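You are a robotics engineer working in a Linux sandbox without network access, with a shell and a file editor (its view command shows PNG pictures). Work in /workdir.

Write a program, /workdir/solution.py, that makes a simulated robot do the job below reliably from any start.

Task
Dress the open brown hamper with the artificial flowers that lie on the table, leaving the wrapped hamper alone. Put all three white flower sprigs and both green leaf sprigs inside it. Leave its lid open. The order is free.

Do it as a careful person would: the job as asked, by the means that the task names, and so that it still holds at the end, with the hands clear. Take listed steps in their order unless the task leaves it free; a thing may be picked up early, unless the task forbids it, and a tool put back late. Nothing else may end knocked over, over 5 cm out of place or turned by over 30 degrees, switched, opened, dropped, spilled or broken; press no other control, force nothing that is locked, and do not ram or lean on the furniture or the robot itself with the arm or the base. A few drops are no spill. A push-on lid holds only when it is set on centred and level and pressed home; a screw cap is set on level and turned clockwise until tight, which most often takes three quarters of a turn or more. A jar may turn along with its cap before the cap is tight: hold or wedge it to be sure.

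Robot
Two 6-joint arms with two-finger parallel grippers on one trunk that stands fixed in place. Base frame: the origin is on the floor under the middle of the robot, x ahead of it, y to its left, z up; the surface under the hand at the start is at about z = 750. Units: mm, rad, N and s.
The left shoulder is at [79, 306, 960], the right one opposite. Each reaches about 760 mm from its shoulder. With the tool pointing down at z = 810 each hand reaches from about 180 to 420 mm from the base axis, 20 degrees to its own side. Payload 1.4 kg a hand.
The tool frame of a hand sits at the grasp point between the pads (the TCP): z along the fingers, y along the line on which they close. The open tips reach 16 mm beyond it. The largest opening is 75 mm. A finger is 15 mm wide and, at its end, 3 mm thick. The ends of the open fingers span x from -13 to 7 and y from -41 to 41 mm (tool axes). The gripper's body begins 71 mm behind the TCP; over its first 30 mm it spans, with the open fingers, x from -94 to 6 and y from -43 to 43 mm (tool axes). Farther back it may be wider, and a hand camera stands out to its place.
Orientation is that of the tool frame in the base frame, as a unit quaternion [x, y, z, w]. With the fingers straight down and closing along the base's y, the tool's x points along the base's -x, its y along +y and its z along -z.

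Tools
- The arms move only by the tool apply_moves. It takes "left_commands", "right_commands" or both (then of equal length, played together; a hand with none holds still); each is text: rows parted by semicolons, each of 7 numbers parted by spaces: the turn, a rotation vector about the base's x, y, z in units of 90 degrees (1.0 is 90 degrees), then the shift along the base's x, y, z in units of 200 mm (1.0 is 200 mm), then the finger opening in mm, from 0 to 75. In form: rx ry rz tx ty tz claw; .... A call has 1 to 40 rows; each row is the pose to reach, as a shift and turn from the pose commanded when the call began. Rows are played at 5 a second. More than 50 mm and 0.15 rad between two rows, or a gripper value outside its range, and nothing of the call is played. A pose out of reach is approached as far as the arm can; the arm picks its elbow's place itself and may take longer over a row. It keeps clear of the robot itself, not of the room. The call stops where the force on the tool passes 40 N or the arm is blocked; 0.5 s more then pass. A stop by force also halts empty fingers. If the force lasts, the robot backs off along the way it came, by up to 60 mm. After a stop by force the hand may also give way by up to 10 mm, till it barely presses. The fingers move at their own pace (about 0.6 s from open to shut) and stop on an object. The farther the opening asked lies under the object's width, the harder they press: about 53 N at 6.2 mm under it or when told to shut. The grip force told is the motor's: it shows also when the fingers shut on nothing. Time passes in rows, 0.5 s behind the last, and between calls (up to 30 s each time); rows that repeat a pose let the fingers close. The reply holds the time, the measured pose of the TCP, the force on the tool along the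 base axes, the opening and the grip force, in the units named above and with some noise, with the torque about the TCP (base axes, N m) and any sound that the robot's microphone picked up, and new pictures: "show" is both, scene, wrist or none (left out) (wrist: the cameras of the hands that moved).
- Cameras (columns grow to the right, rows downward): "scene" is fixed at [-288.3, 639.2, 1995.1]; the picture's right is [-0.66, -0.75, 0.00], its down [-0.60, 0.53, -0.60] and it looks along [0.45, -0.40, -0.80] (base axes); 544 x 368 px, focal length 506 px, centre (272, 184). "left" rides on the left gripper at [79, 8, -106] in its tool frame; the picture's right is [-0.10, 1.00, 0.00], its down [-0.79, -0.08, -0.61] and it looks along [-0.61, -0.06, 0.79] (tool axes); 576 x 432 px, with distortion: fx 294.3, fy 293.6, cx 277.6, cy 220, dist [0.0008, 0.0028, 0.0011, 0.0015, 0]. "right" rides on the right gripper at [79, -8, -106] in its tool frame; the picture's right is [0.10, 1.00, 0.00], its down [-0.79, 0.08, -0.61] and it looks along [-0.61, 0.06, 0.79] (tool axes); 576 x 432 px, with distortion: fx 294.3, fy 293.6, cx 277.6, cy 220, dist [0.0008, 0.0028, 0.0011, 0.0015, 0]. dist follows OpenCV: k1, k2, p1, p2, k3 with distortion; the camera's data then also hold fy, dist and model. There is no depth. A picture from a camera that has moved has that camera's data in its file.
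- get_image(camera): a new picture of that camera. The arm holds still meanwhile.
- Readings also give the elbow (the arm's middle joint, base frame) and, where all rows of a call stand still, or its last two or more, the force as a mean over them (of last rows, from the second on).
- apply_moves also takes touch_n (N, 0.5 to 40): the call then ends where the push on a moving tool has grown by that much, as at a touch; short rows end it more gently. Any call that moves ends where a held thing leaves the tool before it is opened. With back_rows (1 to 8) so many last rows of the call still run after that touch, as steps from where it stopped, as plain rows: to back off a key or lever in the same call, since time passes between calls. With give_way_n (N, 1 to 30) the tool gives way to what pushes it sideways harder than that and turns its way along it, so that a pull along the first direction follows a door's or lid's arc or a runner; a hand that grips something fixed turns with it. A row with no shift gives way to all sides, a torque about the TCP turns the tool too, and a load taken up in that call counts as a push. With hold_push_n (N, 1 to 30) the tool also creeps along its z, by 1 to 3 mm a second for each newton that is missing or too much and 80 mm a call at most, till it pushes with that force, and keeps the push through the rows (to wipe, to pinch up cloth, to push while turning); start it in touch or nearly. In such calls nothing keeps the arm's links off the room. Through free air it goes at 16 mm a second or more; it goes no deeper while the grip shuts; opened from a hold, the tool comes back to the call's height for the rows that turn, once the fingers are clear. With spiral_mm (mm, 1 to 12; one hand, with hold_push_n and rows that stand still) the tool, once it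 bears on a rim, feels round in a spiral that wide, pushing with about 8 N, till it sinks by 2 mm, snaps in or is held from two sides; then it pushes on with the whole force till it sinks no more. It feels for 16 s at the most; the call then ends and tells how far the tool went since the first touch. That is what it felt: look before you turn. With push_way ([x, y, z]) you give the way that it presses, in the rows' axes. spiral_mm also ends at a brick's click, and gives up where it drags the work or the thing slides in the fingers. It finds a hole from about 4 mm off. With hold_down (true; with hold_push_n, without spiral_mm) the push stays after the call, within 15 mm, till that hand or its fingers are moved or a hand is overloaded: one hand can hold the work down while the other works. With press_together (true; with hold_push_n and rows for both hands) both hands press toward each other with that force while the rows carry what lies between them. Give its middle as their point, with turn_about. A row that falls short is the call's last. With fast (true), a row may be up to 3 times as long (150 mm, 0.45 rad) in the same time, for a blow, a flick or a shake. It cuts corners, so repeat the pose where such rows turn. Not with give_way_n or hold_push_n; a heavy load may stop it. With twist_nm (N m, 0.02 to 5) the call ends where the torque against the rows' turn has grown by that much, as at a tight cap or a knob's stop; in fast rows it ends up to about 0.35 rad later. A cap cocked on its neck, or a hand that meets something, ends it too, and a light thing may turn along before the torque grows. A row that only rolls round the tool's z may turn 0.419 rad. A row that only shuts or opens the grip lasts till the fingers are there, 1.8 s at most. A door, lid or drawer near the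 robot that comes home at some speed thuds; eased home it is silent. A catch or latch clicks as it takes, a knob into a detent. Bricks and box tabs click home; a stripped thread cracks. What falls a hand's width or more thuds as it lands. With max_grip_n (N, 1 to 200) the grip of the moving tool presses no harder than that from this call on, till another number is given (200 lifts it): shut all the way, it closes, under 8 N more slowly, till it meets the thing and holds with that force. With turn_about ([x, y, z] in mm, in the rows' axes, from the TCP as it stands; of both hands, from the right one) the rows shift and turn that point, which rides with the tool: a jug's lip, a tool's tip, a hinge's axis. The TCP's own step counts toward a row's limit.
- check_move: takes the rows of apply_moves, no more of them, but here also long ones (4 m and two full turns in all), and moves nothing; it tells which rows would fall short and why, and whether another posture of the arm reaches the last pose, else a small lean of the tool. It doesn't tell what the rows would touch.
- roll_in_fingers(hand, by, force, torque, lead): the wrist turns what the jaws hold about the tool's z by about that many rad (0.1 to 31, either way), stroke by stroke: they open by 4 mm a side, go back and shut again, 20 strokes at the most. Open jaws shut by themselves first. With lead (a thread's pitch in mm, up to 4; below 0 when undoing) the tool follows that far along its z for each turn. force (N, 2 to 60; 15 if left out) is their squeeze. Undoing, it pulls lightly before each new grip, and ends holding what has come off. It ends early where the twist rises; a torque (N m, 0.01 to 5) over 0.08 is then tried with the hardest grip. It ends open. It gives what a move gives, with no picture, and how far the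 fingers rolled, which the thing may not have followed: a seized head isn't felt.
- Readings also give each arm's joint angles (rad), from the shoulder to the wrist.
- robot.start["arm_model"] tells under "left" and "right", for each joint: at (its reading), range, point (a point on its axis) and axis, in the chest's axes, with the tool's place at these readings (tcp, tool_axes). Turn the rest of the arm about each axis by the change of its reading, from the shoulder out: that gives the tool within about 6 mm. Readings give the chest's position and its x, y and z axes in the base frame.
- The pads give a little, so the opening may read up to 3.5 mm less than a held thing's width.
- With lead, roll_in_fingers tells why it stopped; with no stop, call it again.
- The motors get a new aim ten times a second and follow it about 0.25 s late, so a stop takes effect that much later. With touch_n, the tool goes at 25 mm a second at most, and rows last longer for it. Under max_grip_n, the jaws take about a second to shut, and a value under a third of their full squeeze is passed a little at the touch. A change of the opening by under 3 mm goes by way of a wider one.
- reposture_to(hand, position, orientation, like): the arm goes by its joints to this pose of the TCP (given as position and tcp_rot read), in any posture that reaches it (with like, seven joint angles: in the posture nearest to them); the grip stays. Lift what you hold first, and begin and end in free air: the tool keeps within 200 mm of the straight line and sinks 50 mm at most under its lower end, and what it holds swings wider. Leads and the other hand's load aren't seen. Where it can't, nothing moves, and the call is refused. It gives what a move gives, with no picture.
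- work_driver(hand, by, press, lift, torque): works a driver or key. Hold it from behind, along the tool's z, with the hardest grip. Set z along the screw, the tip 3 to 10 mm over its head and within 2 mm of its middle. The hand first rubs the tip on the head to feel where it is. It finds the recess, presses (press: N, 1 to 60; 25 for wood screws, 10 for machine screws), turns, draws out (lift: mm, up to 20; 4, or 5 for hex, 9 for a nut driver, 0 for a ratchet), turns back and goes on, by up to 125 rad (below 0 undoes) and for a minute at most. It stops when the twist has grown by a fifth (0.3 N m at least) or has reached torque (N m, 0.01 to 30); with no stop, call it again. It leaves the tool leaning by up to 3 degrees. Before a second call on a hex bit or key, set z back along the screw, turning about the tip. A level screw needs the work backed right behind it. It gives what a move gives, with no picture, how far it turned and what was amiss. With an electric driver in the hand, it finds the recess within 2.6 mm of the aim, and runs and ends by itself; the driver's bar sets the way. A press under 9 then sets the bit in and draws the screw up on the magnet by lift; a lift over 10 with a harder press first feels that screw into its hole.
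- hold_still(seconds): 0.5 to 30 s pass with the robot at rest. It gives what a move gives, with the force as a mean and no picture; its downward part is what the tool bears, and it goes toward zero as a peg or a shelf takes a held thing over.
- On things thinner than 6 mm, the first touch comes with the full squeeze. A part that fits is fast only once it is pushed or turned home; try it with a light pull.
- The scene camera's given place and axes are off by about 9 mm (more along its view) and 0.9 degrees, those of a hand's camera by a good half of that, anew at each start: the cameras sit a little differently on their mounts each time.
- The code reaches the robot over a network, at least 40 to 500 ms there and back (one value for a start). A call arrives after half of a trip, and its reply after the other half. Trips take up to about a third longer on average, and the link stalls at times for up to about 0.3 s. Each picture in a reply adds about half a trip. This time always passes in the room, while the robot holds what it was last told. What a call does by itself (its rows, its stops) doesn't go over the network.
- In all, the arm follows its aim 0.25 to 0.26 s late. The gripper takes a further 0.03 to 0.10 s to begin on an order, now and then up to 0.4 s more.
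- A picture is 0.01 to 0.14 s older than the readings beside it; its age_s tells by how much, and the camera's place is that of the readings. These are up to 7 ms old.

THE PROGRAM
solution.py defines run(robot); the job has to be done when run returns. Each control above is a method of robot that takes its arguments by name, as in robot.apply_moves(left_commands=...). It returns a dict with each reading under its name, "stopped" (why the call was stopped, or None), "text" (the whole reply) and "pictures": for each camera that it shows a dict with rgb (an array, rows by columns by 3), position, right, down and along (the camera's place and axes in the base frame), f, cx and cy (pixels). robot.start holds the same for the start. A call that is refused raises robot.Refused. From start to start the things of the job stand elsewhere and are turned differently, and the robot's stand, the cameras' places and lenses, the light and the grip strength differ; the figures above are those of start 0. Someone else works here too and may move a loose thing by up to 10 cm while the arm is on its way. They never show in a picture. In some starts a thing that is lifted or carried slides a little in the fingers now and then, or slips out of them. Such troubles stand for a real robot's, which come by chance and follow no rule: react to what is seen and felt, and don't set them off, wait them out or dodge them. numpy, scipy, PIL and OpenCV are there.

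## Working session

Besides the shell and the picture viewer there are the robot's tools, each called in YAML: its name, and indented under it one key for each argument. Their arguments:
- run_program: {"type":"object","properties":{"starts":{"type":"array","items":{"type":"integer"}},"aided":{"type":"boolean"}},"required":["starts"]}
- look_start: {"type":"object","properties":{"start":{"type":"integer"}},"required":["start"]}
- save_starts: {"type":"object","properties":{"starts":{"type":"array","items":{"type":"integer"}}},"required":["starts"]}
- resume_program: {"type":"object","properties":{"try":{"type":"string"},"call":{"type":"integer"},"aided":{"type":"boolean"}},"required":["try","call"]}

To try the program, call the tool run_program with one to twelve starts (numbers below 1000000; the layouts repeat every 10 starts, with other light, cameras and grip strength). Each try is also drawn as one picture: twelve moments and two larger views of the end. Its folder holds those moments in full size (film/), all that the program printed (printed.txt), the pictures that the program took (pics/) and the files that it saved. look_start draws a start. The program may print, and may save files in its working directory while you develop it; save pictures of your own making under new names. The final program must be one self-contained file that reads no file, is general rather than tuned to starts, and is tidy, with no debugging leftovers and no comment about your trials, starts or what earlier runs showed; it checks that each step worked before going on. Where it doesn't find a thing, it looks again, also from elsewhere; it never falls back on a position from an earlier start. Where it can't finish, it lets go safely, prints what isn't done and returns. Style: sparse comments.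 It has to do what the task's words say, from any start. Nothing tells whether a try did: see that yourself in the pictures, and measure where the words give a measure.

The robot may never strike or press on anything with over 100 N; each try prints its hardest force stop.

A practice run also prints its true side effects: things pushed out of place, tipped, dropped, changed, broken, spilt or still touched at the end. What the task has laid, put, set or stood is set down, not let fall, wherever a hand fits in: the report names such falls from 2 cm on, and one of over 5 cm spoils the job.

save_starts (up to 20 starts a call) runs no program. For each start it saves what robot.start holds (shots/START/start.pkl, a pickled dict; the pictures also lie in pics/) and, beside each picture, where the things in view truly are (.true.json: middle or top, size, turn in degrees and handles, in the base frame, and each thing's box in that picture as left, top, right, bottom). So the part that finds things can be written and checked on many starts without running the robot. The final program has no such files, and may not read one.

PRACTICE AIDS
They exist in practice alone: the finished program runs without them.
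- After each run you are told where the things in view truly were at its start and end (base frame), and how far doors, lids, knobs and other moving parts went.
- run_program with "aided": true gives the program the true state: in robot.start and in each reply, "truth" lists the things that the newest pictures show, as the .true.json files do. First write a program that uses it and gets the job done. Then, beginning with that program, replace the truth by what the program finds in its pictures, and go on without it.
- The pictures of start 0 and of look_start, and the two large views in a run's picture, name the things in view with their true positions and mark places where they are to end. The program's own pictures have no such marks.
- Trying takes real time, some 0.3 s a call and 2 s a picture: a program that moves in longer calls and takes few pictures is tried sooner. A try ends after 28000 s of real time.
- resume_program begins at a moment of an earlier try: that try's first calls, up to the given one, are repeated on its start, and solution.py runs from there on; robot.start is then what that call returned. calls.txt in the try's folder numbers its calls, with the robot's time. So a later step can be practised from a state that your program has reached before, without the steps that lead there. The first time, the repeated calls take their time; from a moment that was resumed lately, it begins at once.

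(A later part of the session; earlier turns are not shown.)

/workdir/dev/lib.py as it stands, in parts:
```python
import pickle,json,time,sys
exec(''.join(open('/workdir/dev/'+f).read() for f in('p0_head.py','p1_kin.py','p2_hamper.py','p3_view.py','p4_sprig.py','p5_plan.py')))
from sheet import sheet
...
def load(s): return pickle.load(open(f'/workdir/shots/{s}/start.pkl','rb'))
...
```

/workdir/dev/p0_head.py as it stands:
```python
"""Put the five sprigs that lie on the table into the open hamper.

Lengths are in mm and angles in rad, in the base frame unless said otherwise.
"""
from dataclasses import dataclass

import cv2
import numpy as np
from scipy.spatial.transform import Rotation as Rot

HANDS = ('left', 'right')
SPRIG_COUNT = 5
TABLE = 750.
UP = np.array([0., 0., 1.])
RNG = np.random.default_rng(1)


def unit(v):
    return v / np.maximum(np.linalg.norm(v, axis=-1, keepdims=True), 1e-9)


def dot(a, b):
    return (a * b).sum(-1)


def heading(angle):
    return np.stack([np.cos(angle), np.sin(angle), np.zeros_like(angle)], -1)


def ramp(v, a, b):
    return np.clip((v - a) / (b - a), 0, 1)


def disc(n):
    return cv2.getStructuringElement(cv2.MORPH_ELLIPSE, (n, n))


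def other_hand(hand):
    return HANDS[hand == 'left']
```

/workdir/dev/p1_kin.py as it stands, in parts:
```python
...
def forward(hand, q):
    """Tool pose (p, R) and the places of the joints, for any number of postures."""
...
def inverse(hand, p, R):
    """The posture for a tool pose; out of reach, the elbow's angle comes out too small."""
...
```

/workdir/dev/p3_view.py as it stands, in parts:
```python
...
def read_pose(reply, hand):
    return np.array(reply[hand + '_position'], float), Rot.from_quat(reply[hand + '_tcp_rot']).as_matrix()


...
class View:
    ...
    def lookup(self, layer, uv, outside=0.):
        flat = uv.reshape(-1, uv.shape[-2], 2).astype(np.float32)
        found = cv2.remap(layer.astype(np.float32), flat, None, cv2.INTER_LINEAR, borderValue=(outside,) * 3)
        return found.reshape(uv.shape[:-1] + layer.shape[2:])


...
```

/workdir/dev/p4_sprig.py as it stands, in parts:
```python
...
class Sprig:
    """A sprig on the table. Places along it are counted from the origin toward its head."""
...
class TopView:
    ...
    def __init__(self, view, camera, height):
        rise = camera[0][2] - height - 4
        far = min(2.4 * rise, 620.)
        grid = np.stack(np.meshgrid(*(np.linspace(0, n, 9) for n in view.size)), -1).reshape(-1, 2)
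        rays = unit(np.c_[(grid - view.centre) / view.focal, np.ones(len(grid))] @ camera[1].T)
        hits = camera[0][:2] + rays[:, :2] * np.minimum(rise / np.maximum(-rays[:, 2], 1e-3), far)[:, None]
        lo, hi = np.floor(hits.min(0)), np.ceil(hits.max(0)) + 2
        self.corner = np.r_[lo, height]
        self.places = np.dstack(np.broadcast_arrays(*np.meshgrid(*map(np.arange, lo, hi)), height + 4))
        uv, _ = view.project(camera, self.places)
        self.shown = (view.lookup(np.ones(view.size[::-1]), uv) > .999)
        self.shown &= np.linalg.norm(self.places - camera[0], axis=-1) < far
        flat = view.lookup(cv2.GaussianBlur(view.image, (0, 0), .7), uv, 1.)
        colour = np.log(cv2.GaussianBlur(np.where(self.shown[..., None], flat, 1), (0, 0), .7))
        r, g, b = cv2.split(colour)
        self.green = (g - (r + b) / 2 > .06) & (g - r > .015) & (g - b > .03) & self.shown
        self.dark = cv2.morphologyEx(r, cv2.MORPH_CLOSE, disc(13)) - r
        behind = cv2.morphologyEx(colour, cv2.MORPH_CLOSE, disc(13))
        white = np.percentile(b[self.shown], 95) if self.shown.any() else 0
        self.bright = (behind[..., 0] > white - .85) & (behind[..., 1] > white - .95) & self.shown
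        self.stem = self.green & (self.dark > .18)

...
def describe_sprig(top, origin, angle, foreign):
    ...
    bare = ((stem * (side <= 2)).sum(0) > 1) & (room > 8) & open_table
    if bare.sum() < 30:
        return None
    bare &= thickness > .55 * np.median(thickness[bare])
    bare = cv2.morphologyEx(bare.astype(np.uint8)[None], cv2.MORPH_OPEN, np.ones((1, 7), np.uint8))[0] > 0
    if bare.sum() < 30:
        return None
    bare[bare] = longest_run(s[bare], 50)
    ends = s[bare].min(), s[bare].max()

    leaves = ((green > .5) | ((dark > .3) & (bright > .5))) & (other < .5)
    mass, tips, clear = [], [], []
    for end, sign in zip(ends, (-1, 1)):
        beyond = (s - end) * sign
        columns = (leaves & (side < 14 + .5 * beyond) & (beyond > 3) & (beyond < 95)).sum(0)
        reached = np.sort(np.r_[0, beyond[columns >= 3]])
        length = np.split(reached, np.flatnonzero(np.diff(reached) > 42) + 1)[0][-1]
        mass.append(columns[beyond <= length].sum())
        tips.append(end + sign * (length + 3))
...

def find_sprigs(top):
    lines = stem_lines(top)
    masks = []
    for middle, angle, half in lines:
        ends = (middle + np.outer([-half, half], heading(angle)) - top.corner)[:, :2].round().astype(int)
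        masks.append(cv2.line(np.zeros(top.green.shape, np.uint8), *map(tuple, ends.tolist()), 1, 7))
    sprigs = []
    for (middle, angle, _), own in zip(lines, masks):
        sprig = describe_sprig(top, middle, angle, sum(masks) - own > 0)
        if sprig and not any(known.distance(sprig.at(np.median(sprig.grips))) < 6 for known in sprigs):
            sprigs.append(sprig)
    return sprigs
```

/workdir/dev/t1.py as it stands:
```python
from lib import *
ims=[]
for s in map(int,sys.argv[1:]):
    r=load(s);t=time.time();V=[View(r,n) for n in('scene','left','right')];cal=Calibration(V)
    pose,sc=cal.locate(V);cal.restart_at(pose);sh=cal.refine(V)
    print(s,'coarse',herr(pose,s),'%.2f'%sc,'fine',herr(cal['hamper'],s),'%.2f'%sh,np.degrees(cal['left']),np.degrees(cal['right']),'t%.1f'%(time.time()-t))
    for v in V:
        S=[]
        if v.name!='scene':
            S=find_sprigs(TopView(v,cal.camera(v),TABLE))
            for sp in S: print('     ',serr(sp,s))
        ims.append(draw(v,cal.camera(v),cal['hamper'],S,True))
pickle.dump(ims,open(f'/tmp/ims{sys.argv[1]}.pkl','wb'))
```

View /workdir/viz/a.png

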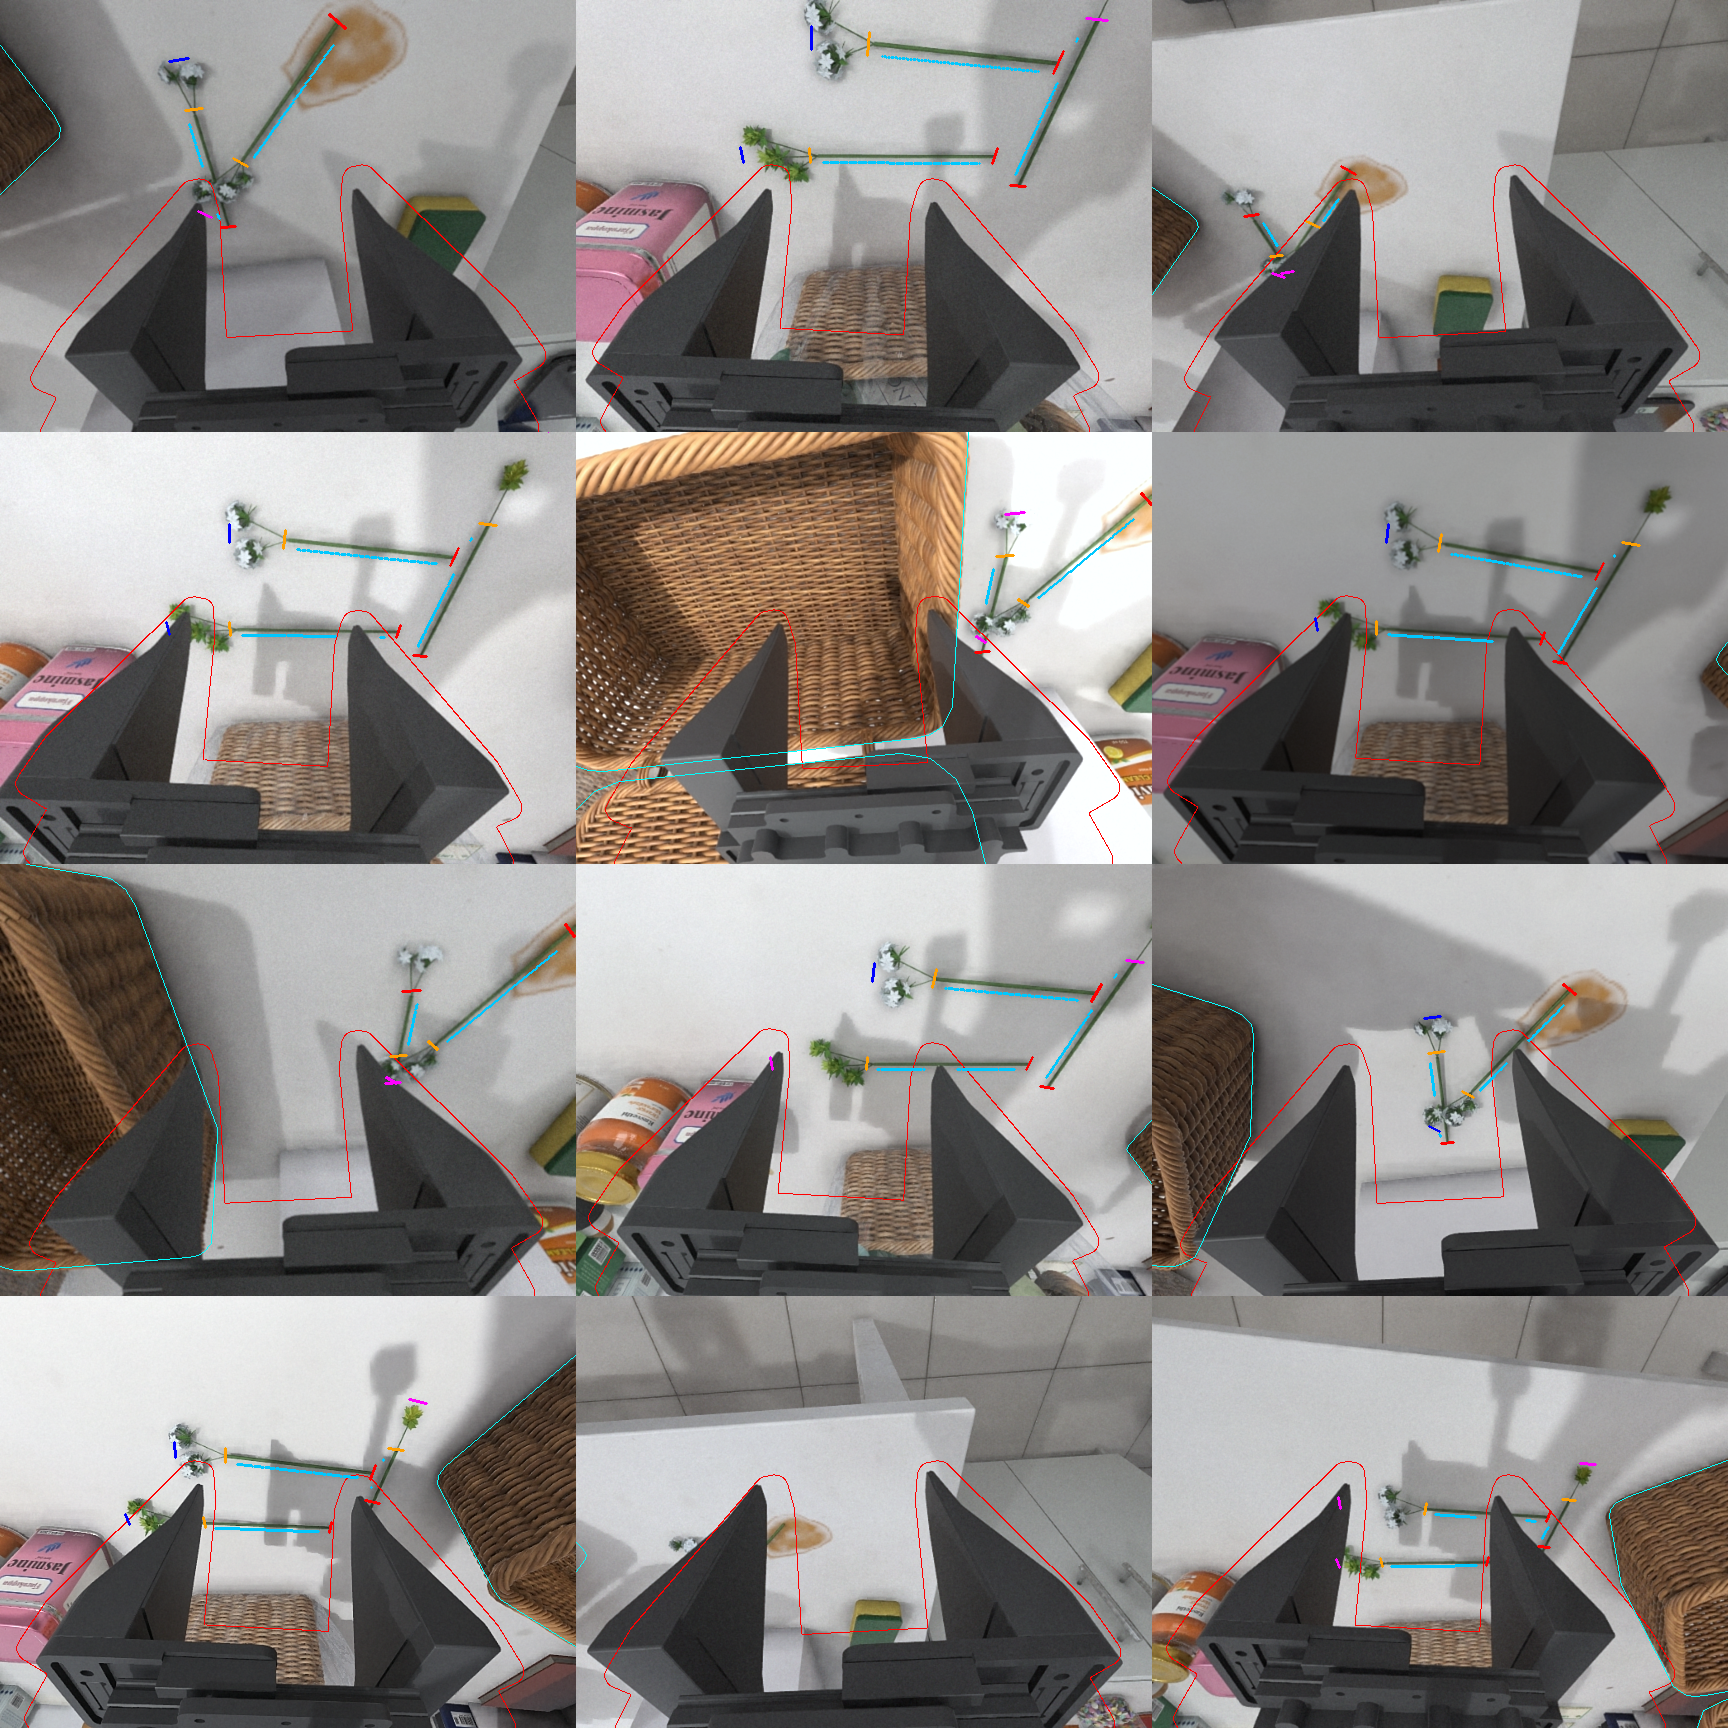

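```bash
cd /workdir/dev; python3 - <<'EOF'
import re
s=open('p4_sprig.py').read()
a=s.index("    leaves = ((green > .5)")
b=s.index("def find_sprigs")
new='''    room = cv2.erode(np.where(bare, room, 0).astype(np.uint8)[None], np.ones((1, 23), np.uint8))[0]
    best = min(room.max(), 22)
    if best == 0:
        return None
    leaves = ((green > .5) | ((dark > .3) & (bright > .5))) & (other < .5)

    def trace(end, sign):
        """The amount and the length of the foliage beyond an end, and whether the end and its tip are in view."""
        beyond = (s - end) * sign
        columns = (leaves & (side < 14 + .5 * beyond) & (beyond > 3) & (beyond < 95)).sum(0)
        reached = np.sort(np.r_[0, beyond[columns >= 3]])
        length = np.split(reached, np.flatnonzero(np.diff(reached) > 42) + 1)[0][-1]
        clear = [(bright * (side <= 6))[:, (beyond > at + 3) & (beyond <= at + 10)].sum() > 80 for at in (0, length)]
        return columns[beyond <= length].sum(), length, *clear

    traces = trace(ends[0], -1), trace(ends[1], 1)
    sign = 1 if traces[1][0] >= traces[0][0] else -1
    (_, _, tail_seen, _), (amount, length, neck_seen, head_seen) = traces[::sign]
    tail, neck = sign * np.array(ends[::sign])
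    head = neck + length + 3
    whole = amount > 40 and tail_seen and head_seen and 125 < head - tail < 245
    return Sprig(origin, angle + np.pi * (sign < 0), tail - 1, neck, head, tail_seen, neck_seen, whole,
                 np.sort(sign * s[room >= best]).astype(float), best)


'''
s=s[:a]+new+s[b:]
s=s.replace("""    ends = s[bare].min(), s[bare].max()

    room""","""    ends = s[bare].min(), s[bare].max()
    room""")
s=s.replace("""        self.bright = (behind[..., 0] > white - .85) & (behind[..., 1] > white - .95) & self.shown
""","""        fingers = (view.lookup(view.hidden, uv) > .5) & (r < white - .8) & (cv2.dilate(self.green.astype(np.uint8), disc(7)) == 0)
        fingers = cv2.dilate(cv2.morphologyEx(fingers.astype(np.uint8), cv2.MORPH_OPEN, disc(3)), disc(7)) > 0
        self.bright = (behind[..., 0] > white - .85) & (behind[..., 1] > white - .95) & self.shown & ~fingers
""")
open('p4_sprig.py','w').write(s)
EOF
export OMP_NUM_THREADS=1 OPENBLAS_NUM_THREADS=1; python3 t1.py 0 1 2 3 4 5 6 7 8 9 > /tmp/t1b.txt; diff /tmp/t1a.txt /tmp/t1b.txt; python3 -c "
from lib import *
for h,sg in (('left',1),('right',-1)):
    q=np.array([sg*.95,-.25,1.9,1.35,0,0]);f=forward(h,q);print(f['p'],f['R'],f['elbow'],f['wrist'])
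r=load(0);print(inverse('left',*read_pose(r,'left')).round(2).tolist())
"; cat ../runs/003_start5/printed.txt | cut -c1-220
```

```text
2c2
<       #0 d[ 8.8 -7.6] a-0 L196/182 stem127 g12..116 r22  TN
---
>       #0 d[ 4.7 -3.9] a-0 L185/182 stem127 g12..116 r22  TN
6,10c6,9
<       #3 d[28.5  5.7] a2 L130/167 stem130 g12..119 r22  TN
< 1 coarse [-8.6 13.3 -0.4] 0.34 fine [-7.6 16.9  0.6] 0.98 [ 0.   0.  -0.  -0.2  0.1 -0.4] [0. 0. 0. 0. 0. 0.] t0.9
<       #0 d[-6.9 14.7] a-0 L174/182 stem77 g33..66 r22  TN
<       #1 d[-11.   14.5] a-178 L85/159 stem57 g12..43 r22  TN
<       #4 d[6.2 2.2] a0 L223/212 stem163 g12..152 r22 WHOLE TN
---
>       #3 d[21.5  5.5] a2 L144/167 stem130 g12..119 r22  TN
> 1 coarse [-8.6 13.3 -0.4] 0.34 fine [-7.6 16.9  0.6] 0.98 [ 0.   0.  -0.  -0.2  0.1 -0.4] [0. 0. 0. 0. 0. 0.] t0.8
>       #1 d[-11.   14.5] a-178 L85/159 stem57 g12..43 r22  T
>       #4 d[6.2 2.2] a0 L223/212 stem163 g12..152 r22  TN
13c12
< 2 coarse [-18.3  -8.4 -10.6] 1.10 fine [-5.4 -3.2 -0.1] 0.72 [-0.4 -0.3 -0.3 -0.7  0.3  0.8] [ 0.1  0.   0.   0.3  0.4 -0.8] t0.9
---
> 2 coarse [-18.3  -8.4 -10.6] 1.10 fine [-5.4 -3.2 -0.1] 0.72 [-0.4 -0.3 -0.3 -0.7  0.3  0.8] [ 0.1  0.   0.   0.3  0.4 -0.8] t0.8
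15,16c14,15
<       #1 d[ 0. -9.] a-2 L135/159 stem102 g58..91 r22  N
<       #4 d[ 5.4 -3.9] a-2 L219/212 stem162 g48..151 r22 WHOLE TN
---
>       #1 d[-2.  -8.9] a-2 L131/159 stem98 g54..87 r22  N
>       #4 d[  6.1 -22.4] a-2 L182/212 stem125 g12..114 r22  N
19c18
< 3 coarse [10.6  8.2 -6.2] 0.69 fine [-3.9  8.3 -0.2] 0.93 [ 0.   0.4  0.2  0.3  1.4 -1.2] [-0.1  0.   0.  -0.1 -0.5  0.5] t0.9
---
> 3 coarse [10.6  8.2 -6.2] 0.69 fine [-3.9  8.3 -0.2] 0.93 [ 0.   0.4  0.2  0.3  1.4 -1.2] [-0.1  0.   0.  -0.1 -0.5  0.5] t0.8
22c21
<       #4 d[  1.9 -11.5] a1 L248/212 stem156 g12..145 r22  T
---
>       #4 d[0.3 5.4] a1 L214/212 stem156 g12..145 r22 WHOLE T
24c23
<       #3 d[18.   6.6] a-3 L124/167 stem124 g12..113 r22  TN
---
>       #3 d[16.5  6.7] a-3 L127/167 stem124 g12..113 r22  TN
29,39c28,38
<       #4 d[-2.8  2.6] a1 L212/212 stem132 g12..121 r22 WHOLE T
<       #3 d[-35.5   3.4] a-2 L97/167 stem56 g16..45 r22  N
< 5 coarse [ 6.1 -2.1 -2.1] 0.52 fine [ 3.9  8.7 -0.3] 0.88 [0. 0. 0. 0. 0. 0.] [ 0.1 -0.4 -0.1 -0.1  2.  -1.6] t0.9
<       #4 d[ 9.4 -1.5] a3 L177/212 stem126 g12..115 r22  N
<       #2 d[  6.7 -11.5] a4 L216/180 stem130 g12..119 r22  TN
<       #3 d[-22.5   6.9] a-0 L108/167 stem67 g12..29 r22  N
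< 6 coarse [-10.2  -1.7   5.7] 0.39 fine [-8.8  1.6  1.5] 0.79 [0. 0. 0. 0. 0. 0.] [ 0.2  0.   0.1  0.3 -0.2 -1.5] t0.9
<       #4 d[5.7 2.7] a3 L198/212 stem148 g12..137 r22  N
<       #2 d[  0.5 -39. ] a4 L161/180 stem82 g12..71 r22  N
<       #3 d[-47.    4.1] a-1 L75/167 stem34 g22..23 r22  N
< 7 coarse [ 3.6  3.9 -3. ] 0.50 fine [ 0.9  7.6 -0.6] 0.96 [ 0.2 -0.  -0.1 -0.9  0.1 -0.1] [-0.2  0.4  0.1  1.3  0.7  0.3] t0.9
---
>       #4 d[-2.8  2.6] a1 L212/212 stem130 g12..119 r22 WHOLE T
>       #3 d[-37.5   3.5] a-2 L93/167 stem52 g12..41 r22  N
> 5 coarse [ 6.1 -2.1 -2.1] 0.52 fine [ 3.9  8.7 -0.3] 0.88 [0. 0. 0. 0. 0. 0.] [ 0.1 -0.4 -0.1 -0.1  2.  -1.6] t0.8
>       #4 d[ 9.5 -1.9] a3 L176/212 stem125 g12..114 r22  N
>       #2 d[6.2 9.5] a4 L174/180 stem130 g12..119 r22 WHOLE TN
>       #3 d[-24.5   6.9] a-0 L104/167 stem63 g12..25 r22  N
> 6 coarse [-10.2  -1.7   5.7] 0.39 fine [-8.8  1.6  1.5] 0.79 [0. 0. 0. 0. 0. 0.] [ 0.2  0.   0.1  0.3 -0.2 -1.5] t0.8
>       #4 d[5.9 1.7] a3 L196/212 stem146 g12..135 r22  N
>       #2 d[  0.1 -22.5] a4 L122/180 stem79 g12..68 r22  N
>       #3 d[-49.    4.1] a-1 L71/167 stem30 g18..19 r22  N
> 7 coarse [ 3.6  3.9 -3. ] 0.50 fine [ 0.9  7.6 -0.6] 0.96 [ 0.2 -0.  -0.1 -0.9  0.1 -0.1] [-0.2  0.4  0.1  1.3  0.7  0.3] t0.8
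41,46c40,45
<       #2 d[2.2 5. ] a3 L178/180 stem135 g18..124 r22 WHOLE TN
<       #4 d[ 5.2 42.5] a2 L138/212 stem138 g12..127 r22  T
<       #3 d[-39.5   3.3] a0 L84/167 stem42 g31..31 r22  N
< 8 coarse [ 1.5 10.9 -8.5] 0.34 fine [14.  -0.8  0.6] 0.86 [-0.3  0.1  0.2  0.4  1.   1.9] [0. 0. 0. 0. 0. 0.] t0.9
<       #1 d[-30.4   1.1] a5 L79/159 stem43 g12..32 r22  N
<       #4 d[ 0.  -1.6] a2 L219/212 stem159 g12..148 r22 WHOLE TN
---
>       #2 d[2.2 2. ] a3 L172/180 stem129 g12..118 r22 WHOLE TN
>       #4 d[ 5.6 38.5] a2 L146/212 stem137 g12..126 r22  T
>       #3 d[-41.5   3.3] a0 L80/167 stem38 g27..27 r22  N
> 8 coarse [ 1.5 10.9 -8.5] 0.34 fine [14.  -0.8  0.6] 0.86 [-0.3  0.1  0.2  0.4  1.   1.9] [0. 0. 0. 0. 0. 0.] t0.8
>       #1 d[-32.4   0.9] a5 L75/159 stem39 g12..28 r22  N
>       #4 d[ 0.  -1.6] a2 L219/212 stem159 g12..148 r22  TN
49c48
< 9 coarse [23.9 12.  -5.4] 0.78 fine [ 5.  -1.7 -0.9] 0.93 [ 0.5  0.2 -0.1 -1.3 -1.3 -2. ] [ 0.2  0.5  0.3  0.9 -0.6 -0.5] t0.9
---
> 9 coarse [23.9 12.  -5.4] 0.78 fine [ 5.  -1.7 -0.9] 0.93 [ 0.5  0.2 -0.1 -1.3 -1.3 -2. ] [ 0.2  0.5  0.3  0.9 -0.6 -0.5] t0.8
52,53c51,52
<       #4 d[-2.9 57. ] a179 L167/212 stem130 g12..119 r22  N
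<       #2 d[-3.7  1.2] a0 L175/180 stem131 g12..120 r22 WHOLE TN
---
>       #4 d[-2.9 57.5] a179 L166/212 stem129 g12..118 r22  N
>       #2 d[-3.8 -0.8] a0 L171/180 stem127 g12..116 r22  N
[ 172.9  457.8 1012.1] [[-0.6 -0.8  0.1]
 [-0.8  0.6  0.1]
 [-0.1  0.  -1. ]] [  33.6  263.1 1215.8] [ 184.5  474.2 1183. ]
[ 172.9 -457.8 1012.1] [[-0.6  0.8  0.1]
 [ 0.8  0.6 -0.1]
 [-0.1  0.  -1. ]] [  33.6 -263.1 1215.8] [ 184.5 -474.2 1183. ]
[0.29, 0.45, 1.65, 1.04, 0.01, 0.3]
left t 2.2 to [ 250  350 1000] err [ 2.1  1.3 -0.1] [ 0.  -0.6 -0.3] F [1.2, 1.4, 0.8] w 75.0 0.1 None
left t 5.4 to [ 230  200 1060] err [  6.1  41.1 -17.7] [14.6 13.7 23.1] F [0.2, -0.3, 0.7] w 75.0 0.1 None
right t 7.5 to [ 230 -200  950] err [ 2.5  1.5 -0.4] [ 0.1 -0.3  0.2] F [2.5, 0.2, 1.4] w 75.0 0.0 None
right t 9.5 to [200 -30 930] err [-2.2 -3.7  2. ] [-0.1  0.3 -0.1] F [-2.3, -4.7, -0.7] w 20.4 0.1 None
real 11.25188422203064
real 14.247111082077026
right t 13.6 to [225 -70 930] err [ 0.2  2.5 -3.3] [-0.6  0.4 -0.6] F [3.1, 4.3, 0.4] w 20.4 0.1 None
right t 15.5 to [225 -70 930] err [ 0.   0.1 -0.2] [ 0.2 -0.   0.5] F [0.4, 1.6, 0.4] w 74.8 0.1 None
dict_keys(['stopped', 'text', 'taken', 'truth', 'pictures'])
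left t 19.4 to [ 250  350 1000] err [-3.8 -2.2 -1. ] [-0.4  0.3 -0.1] F [-3.5, 1.5, -2.9] w 75.0 0.0 None
right t 23.1 to [ 400 -330  900] err [-2.8 -0.1  2.9] [-0.6 -0.7  0.7] F [-3.9, 0.8, -1.0] w 24.0 0.1 None
right t 24.9 to [ 400 -330  800] err [4.8 0.1 4.7] [-0.1 -0.3  0. ] F [-0.3, 0.8, 1.7] w 24.0 0.0 None
right t 26.0 to [ 400 -330  778] err [-1.5 -0.2 -1.2] [ 0.1  0.1 -0.2] F [-4.0, 0.7, 2.3] w 24.0 0.0 None
rel -3 {} 27.5 [398.9, -330.3, 774.4] [-1.0, 1.5, 0.9] None
rel -3 {} 29.1 [399.5, -330.4, 771.0] [0.1, -0.2, 2.3] None
rel -3 {} 30.6 [399.9, -330.4, 768.1] [0.0, 0.9, 1.9] None
rel -3 {} 32.1 [399.8, -330.2, 766.1] [0.2, 0.0, 2.5] None
rel -3 {} 33.6 [399.9, -330.3, 765.9] [-2.8, 0.8, 5.5] None
rel -3 {} 35.2 [399.9, -330.1, 765.8] [-0.8, 0.2, 6.7] None
rel -3 {} 36.7 [399.9, -330.4, 765.6] [-4.1, 0.4, 7.9] None
rel -3 {} 38.2 [400.0, -330.4, 765.2] [-3.2, 0.7, 8.4] None
rel -3 {} 39.8 [400.0, -330.3, 765.1] [-3.4, 0.2, 11.6] None
rel -3 {} 41.3 [400.0, -330.3, 764.9] [-3.7, -0.4, 13.5] None
rel 3 {} 42.8 [400.0, -330.4, 765.1] [-3.2, 0.7, 10.8] None
rel 3 {} 44.4 [400.0, -330.6, 765.2] [-4.1, 0.9, 10.1] None
rel 3 {} 46.1 [400.0, -330.5, 765.4] [-3.1, 1.5, 6.9] None
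rel 3 {} 47.7 [400.0, -330.4, 765.6] [-1.4, 0.1, 7.1] None
rel 30 {} 49.3 [392.2, -329.9, 778.5] [-0.2, 1.2, -3.2] None
rel -50 {'touch_n': 3} 50.4 [392.6, -329.6, 778.2] [0.6, 0.4, -0.2] stopped in row 2 (right hand): the force on the tool changed by as much as was asked; the commanded pose now lies on the row's line, as far along as the
rel -5 {} 51.9 [394.8, -329.9, 777.4] [0.5, 0.1, 1.0] None
rel 35 {} 53.5 [388.6, -329.5, 802.7] [-0.6, -0.4, -2.2] None
rel -50 {'touch_n': 5} 56.5 [395.4, -329.6, 766.3] [0.4, -0.7, 0.4] stopped in row 10 (right hand): the force on the tool changed by as much as was asked; the commanded pose now lies on the row's line, as far along as th
rel -5 {} 58.0 [395.6, -329.6, 766.0] [-0.3, 0.2, 3.2] None
rel 35 {} 59.6 [390.4, -329.0, 789.4] [-0.1, 0.4, -2.2] None
rel -50 {'touch_n': 8} 62.4 [397.2, -329.0, 766.7] [-0.9, -0.6, 0.4] stopped in row 10 (right hand): the force on the tool changed by as much as was asked; the commanded pose now lies on the row's line, as far along as t
rel -5 {} 63.9 [397.3, -329.6, 766.0] [-1.4, -0.3, 2.7] None
rel 35 {} 65.4 [390.8, -328.9, 790.0] [0.6, 0.1, -2.9] None
rel -20 {} 67.0 [399.3, -329.6, 781.0] [0.1, -0.7, 0.7] None
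rel 0 {'hold_push_n': 4} 69.4 [398.8, -329.8, 765.5] [-1.6, 0.2, 5.6] None
rel 0 {'hold_push_n': 4} 71.8 [398.8, -330.0, 765.4] [-1.5, 1.3, 7.4] None
rel 0 {} 73.4 [398.8, -330.0, 765.4] [-0.9, 0.2, 6.8] None
rel 60 {} 75.1 [392.3, -329.4, 807.8] [-0.9, 0.6, -2.1] None
real 102.97294116020203
right t 77.2 to [ 420 -250 1000] err [ 3.6 -1.  -1.4] [0.1 0.2 0.2] F [0.1, -0.4, -1.4] w 75.0 0.1 None
right t 79.8 to [ 400 -100 1000] err [-0.7 -1.5  8.2] [ 0.6 -0.9 -0.7] F [-4.8, -2.7, -2.8] w 75.0 0.0 None
right t 82.5 to [ 300 -250 1000] err [ 3.3  4.9 -2.1] [0.5 0.1 1.1] F [2.3, 1.3, 2.4] w 75.0 0.1 None
left t 84.7 to [ 420  380 1000] err [-2.3  0.9  0.5] [ 0.   0.1 -0.3] F [-7.4, -0.5, -3.6] w 75.0 0.0 None
left t 87.4 to [ 380  300 1000] err [ 5.   0.6 -1.9] [ 0.1 -0.   0.6] F [3.9, 1.2, 2.4] w 75.0 0.1 None
left t 89.7 to [ 300  130 1020] err [-4.2 -0.5 -0.1] [-0.1  0.3 -0.9] F [-1.4, 1.9, -1.8] w 75.0 0.1 None
```

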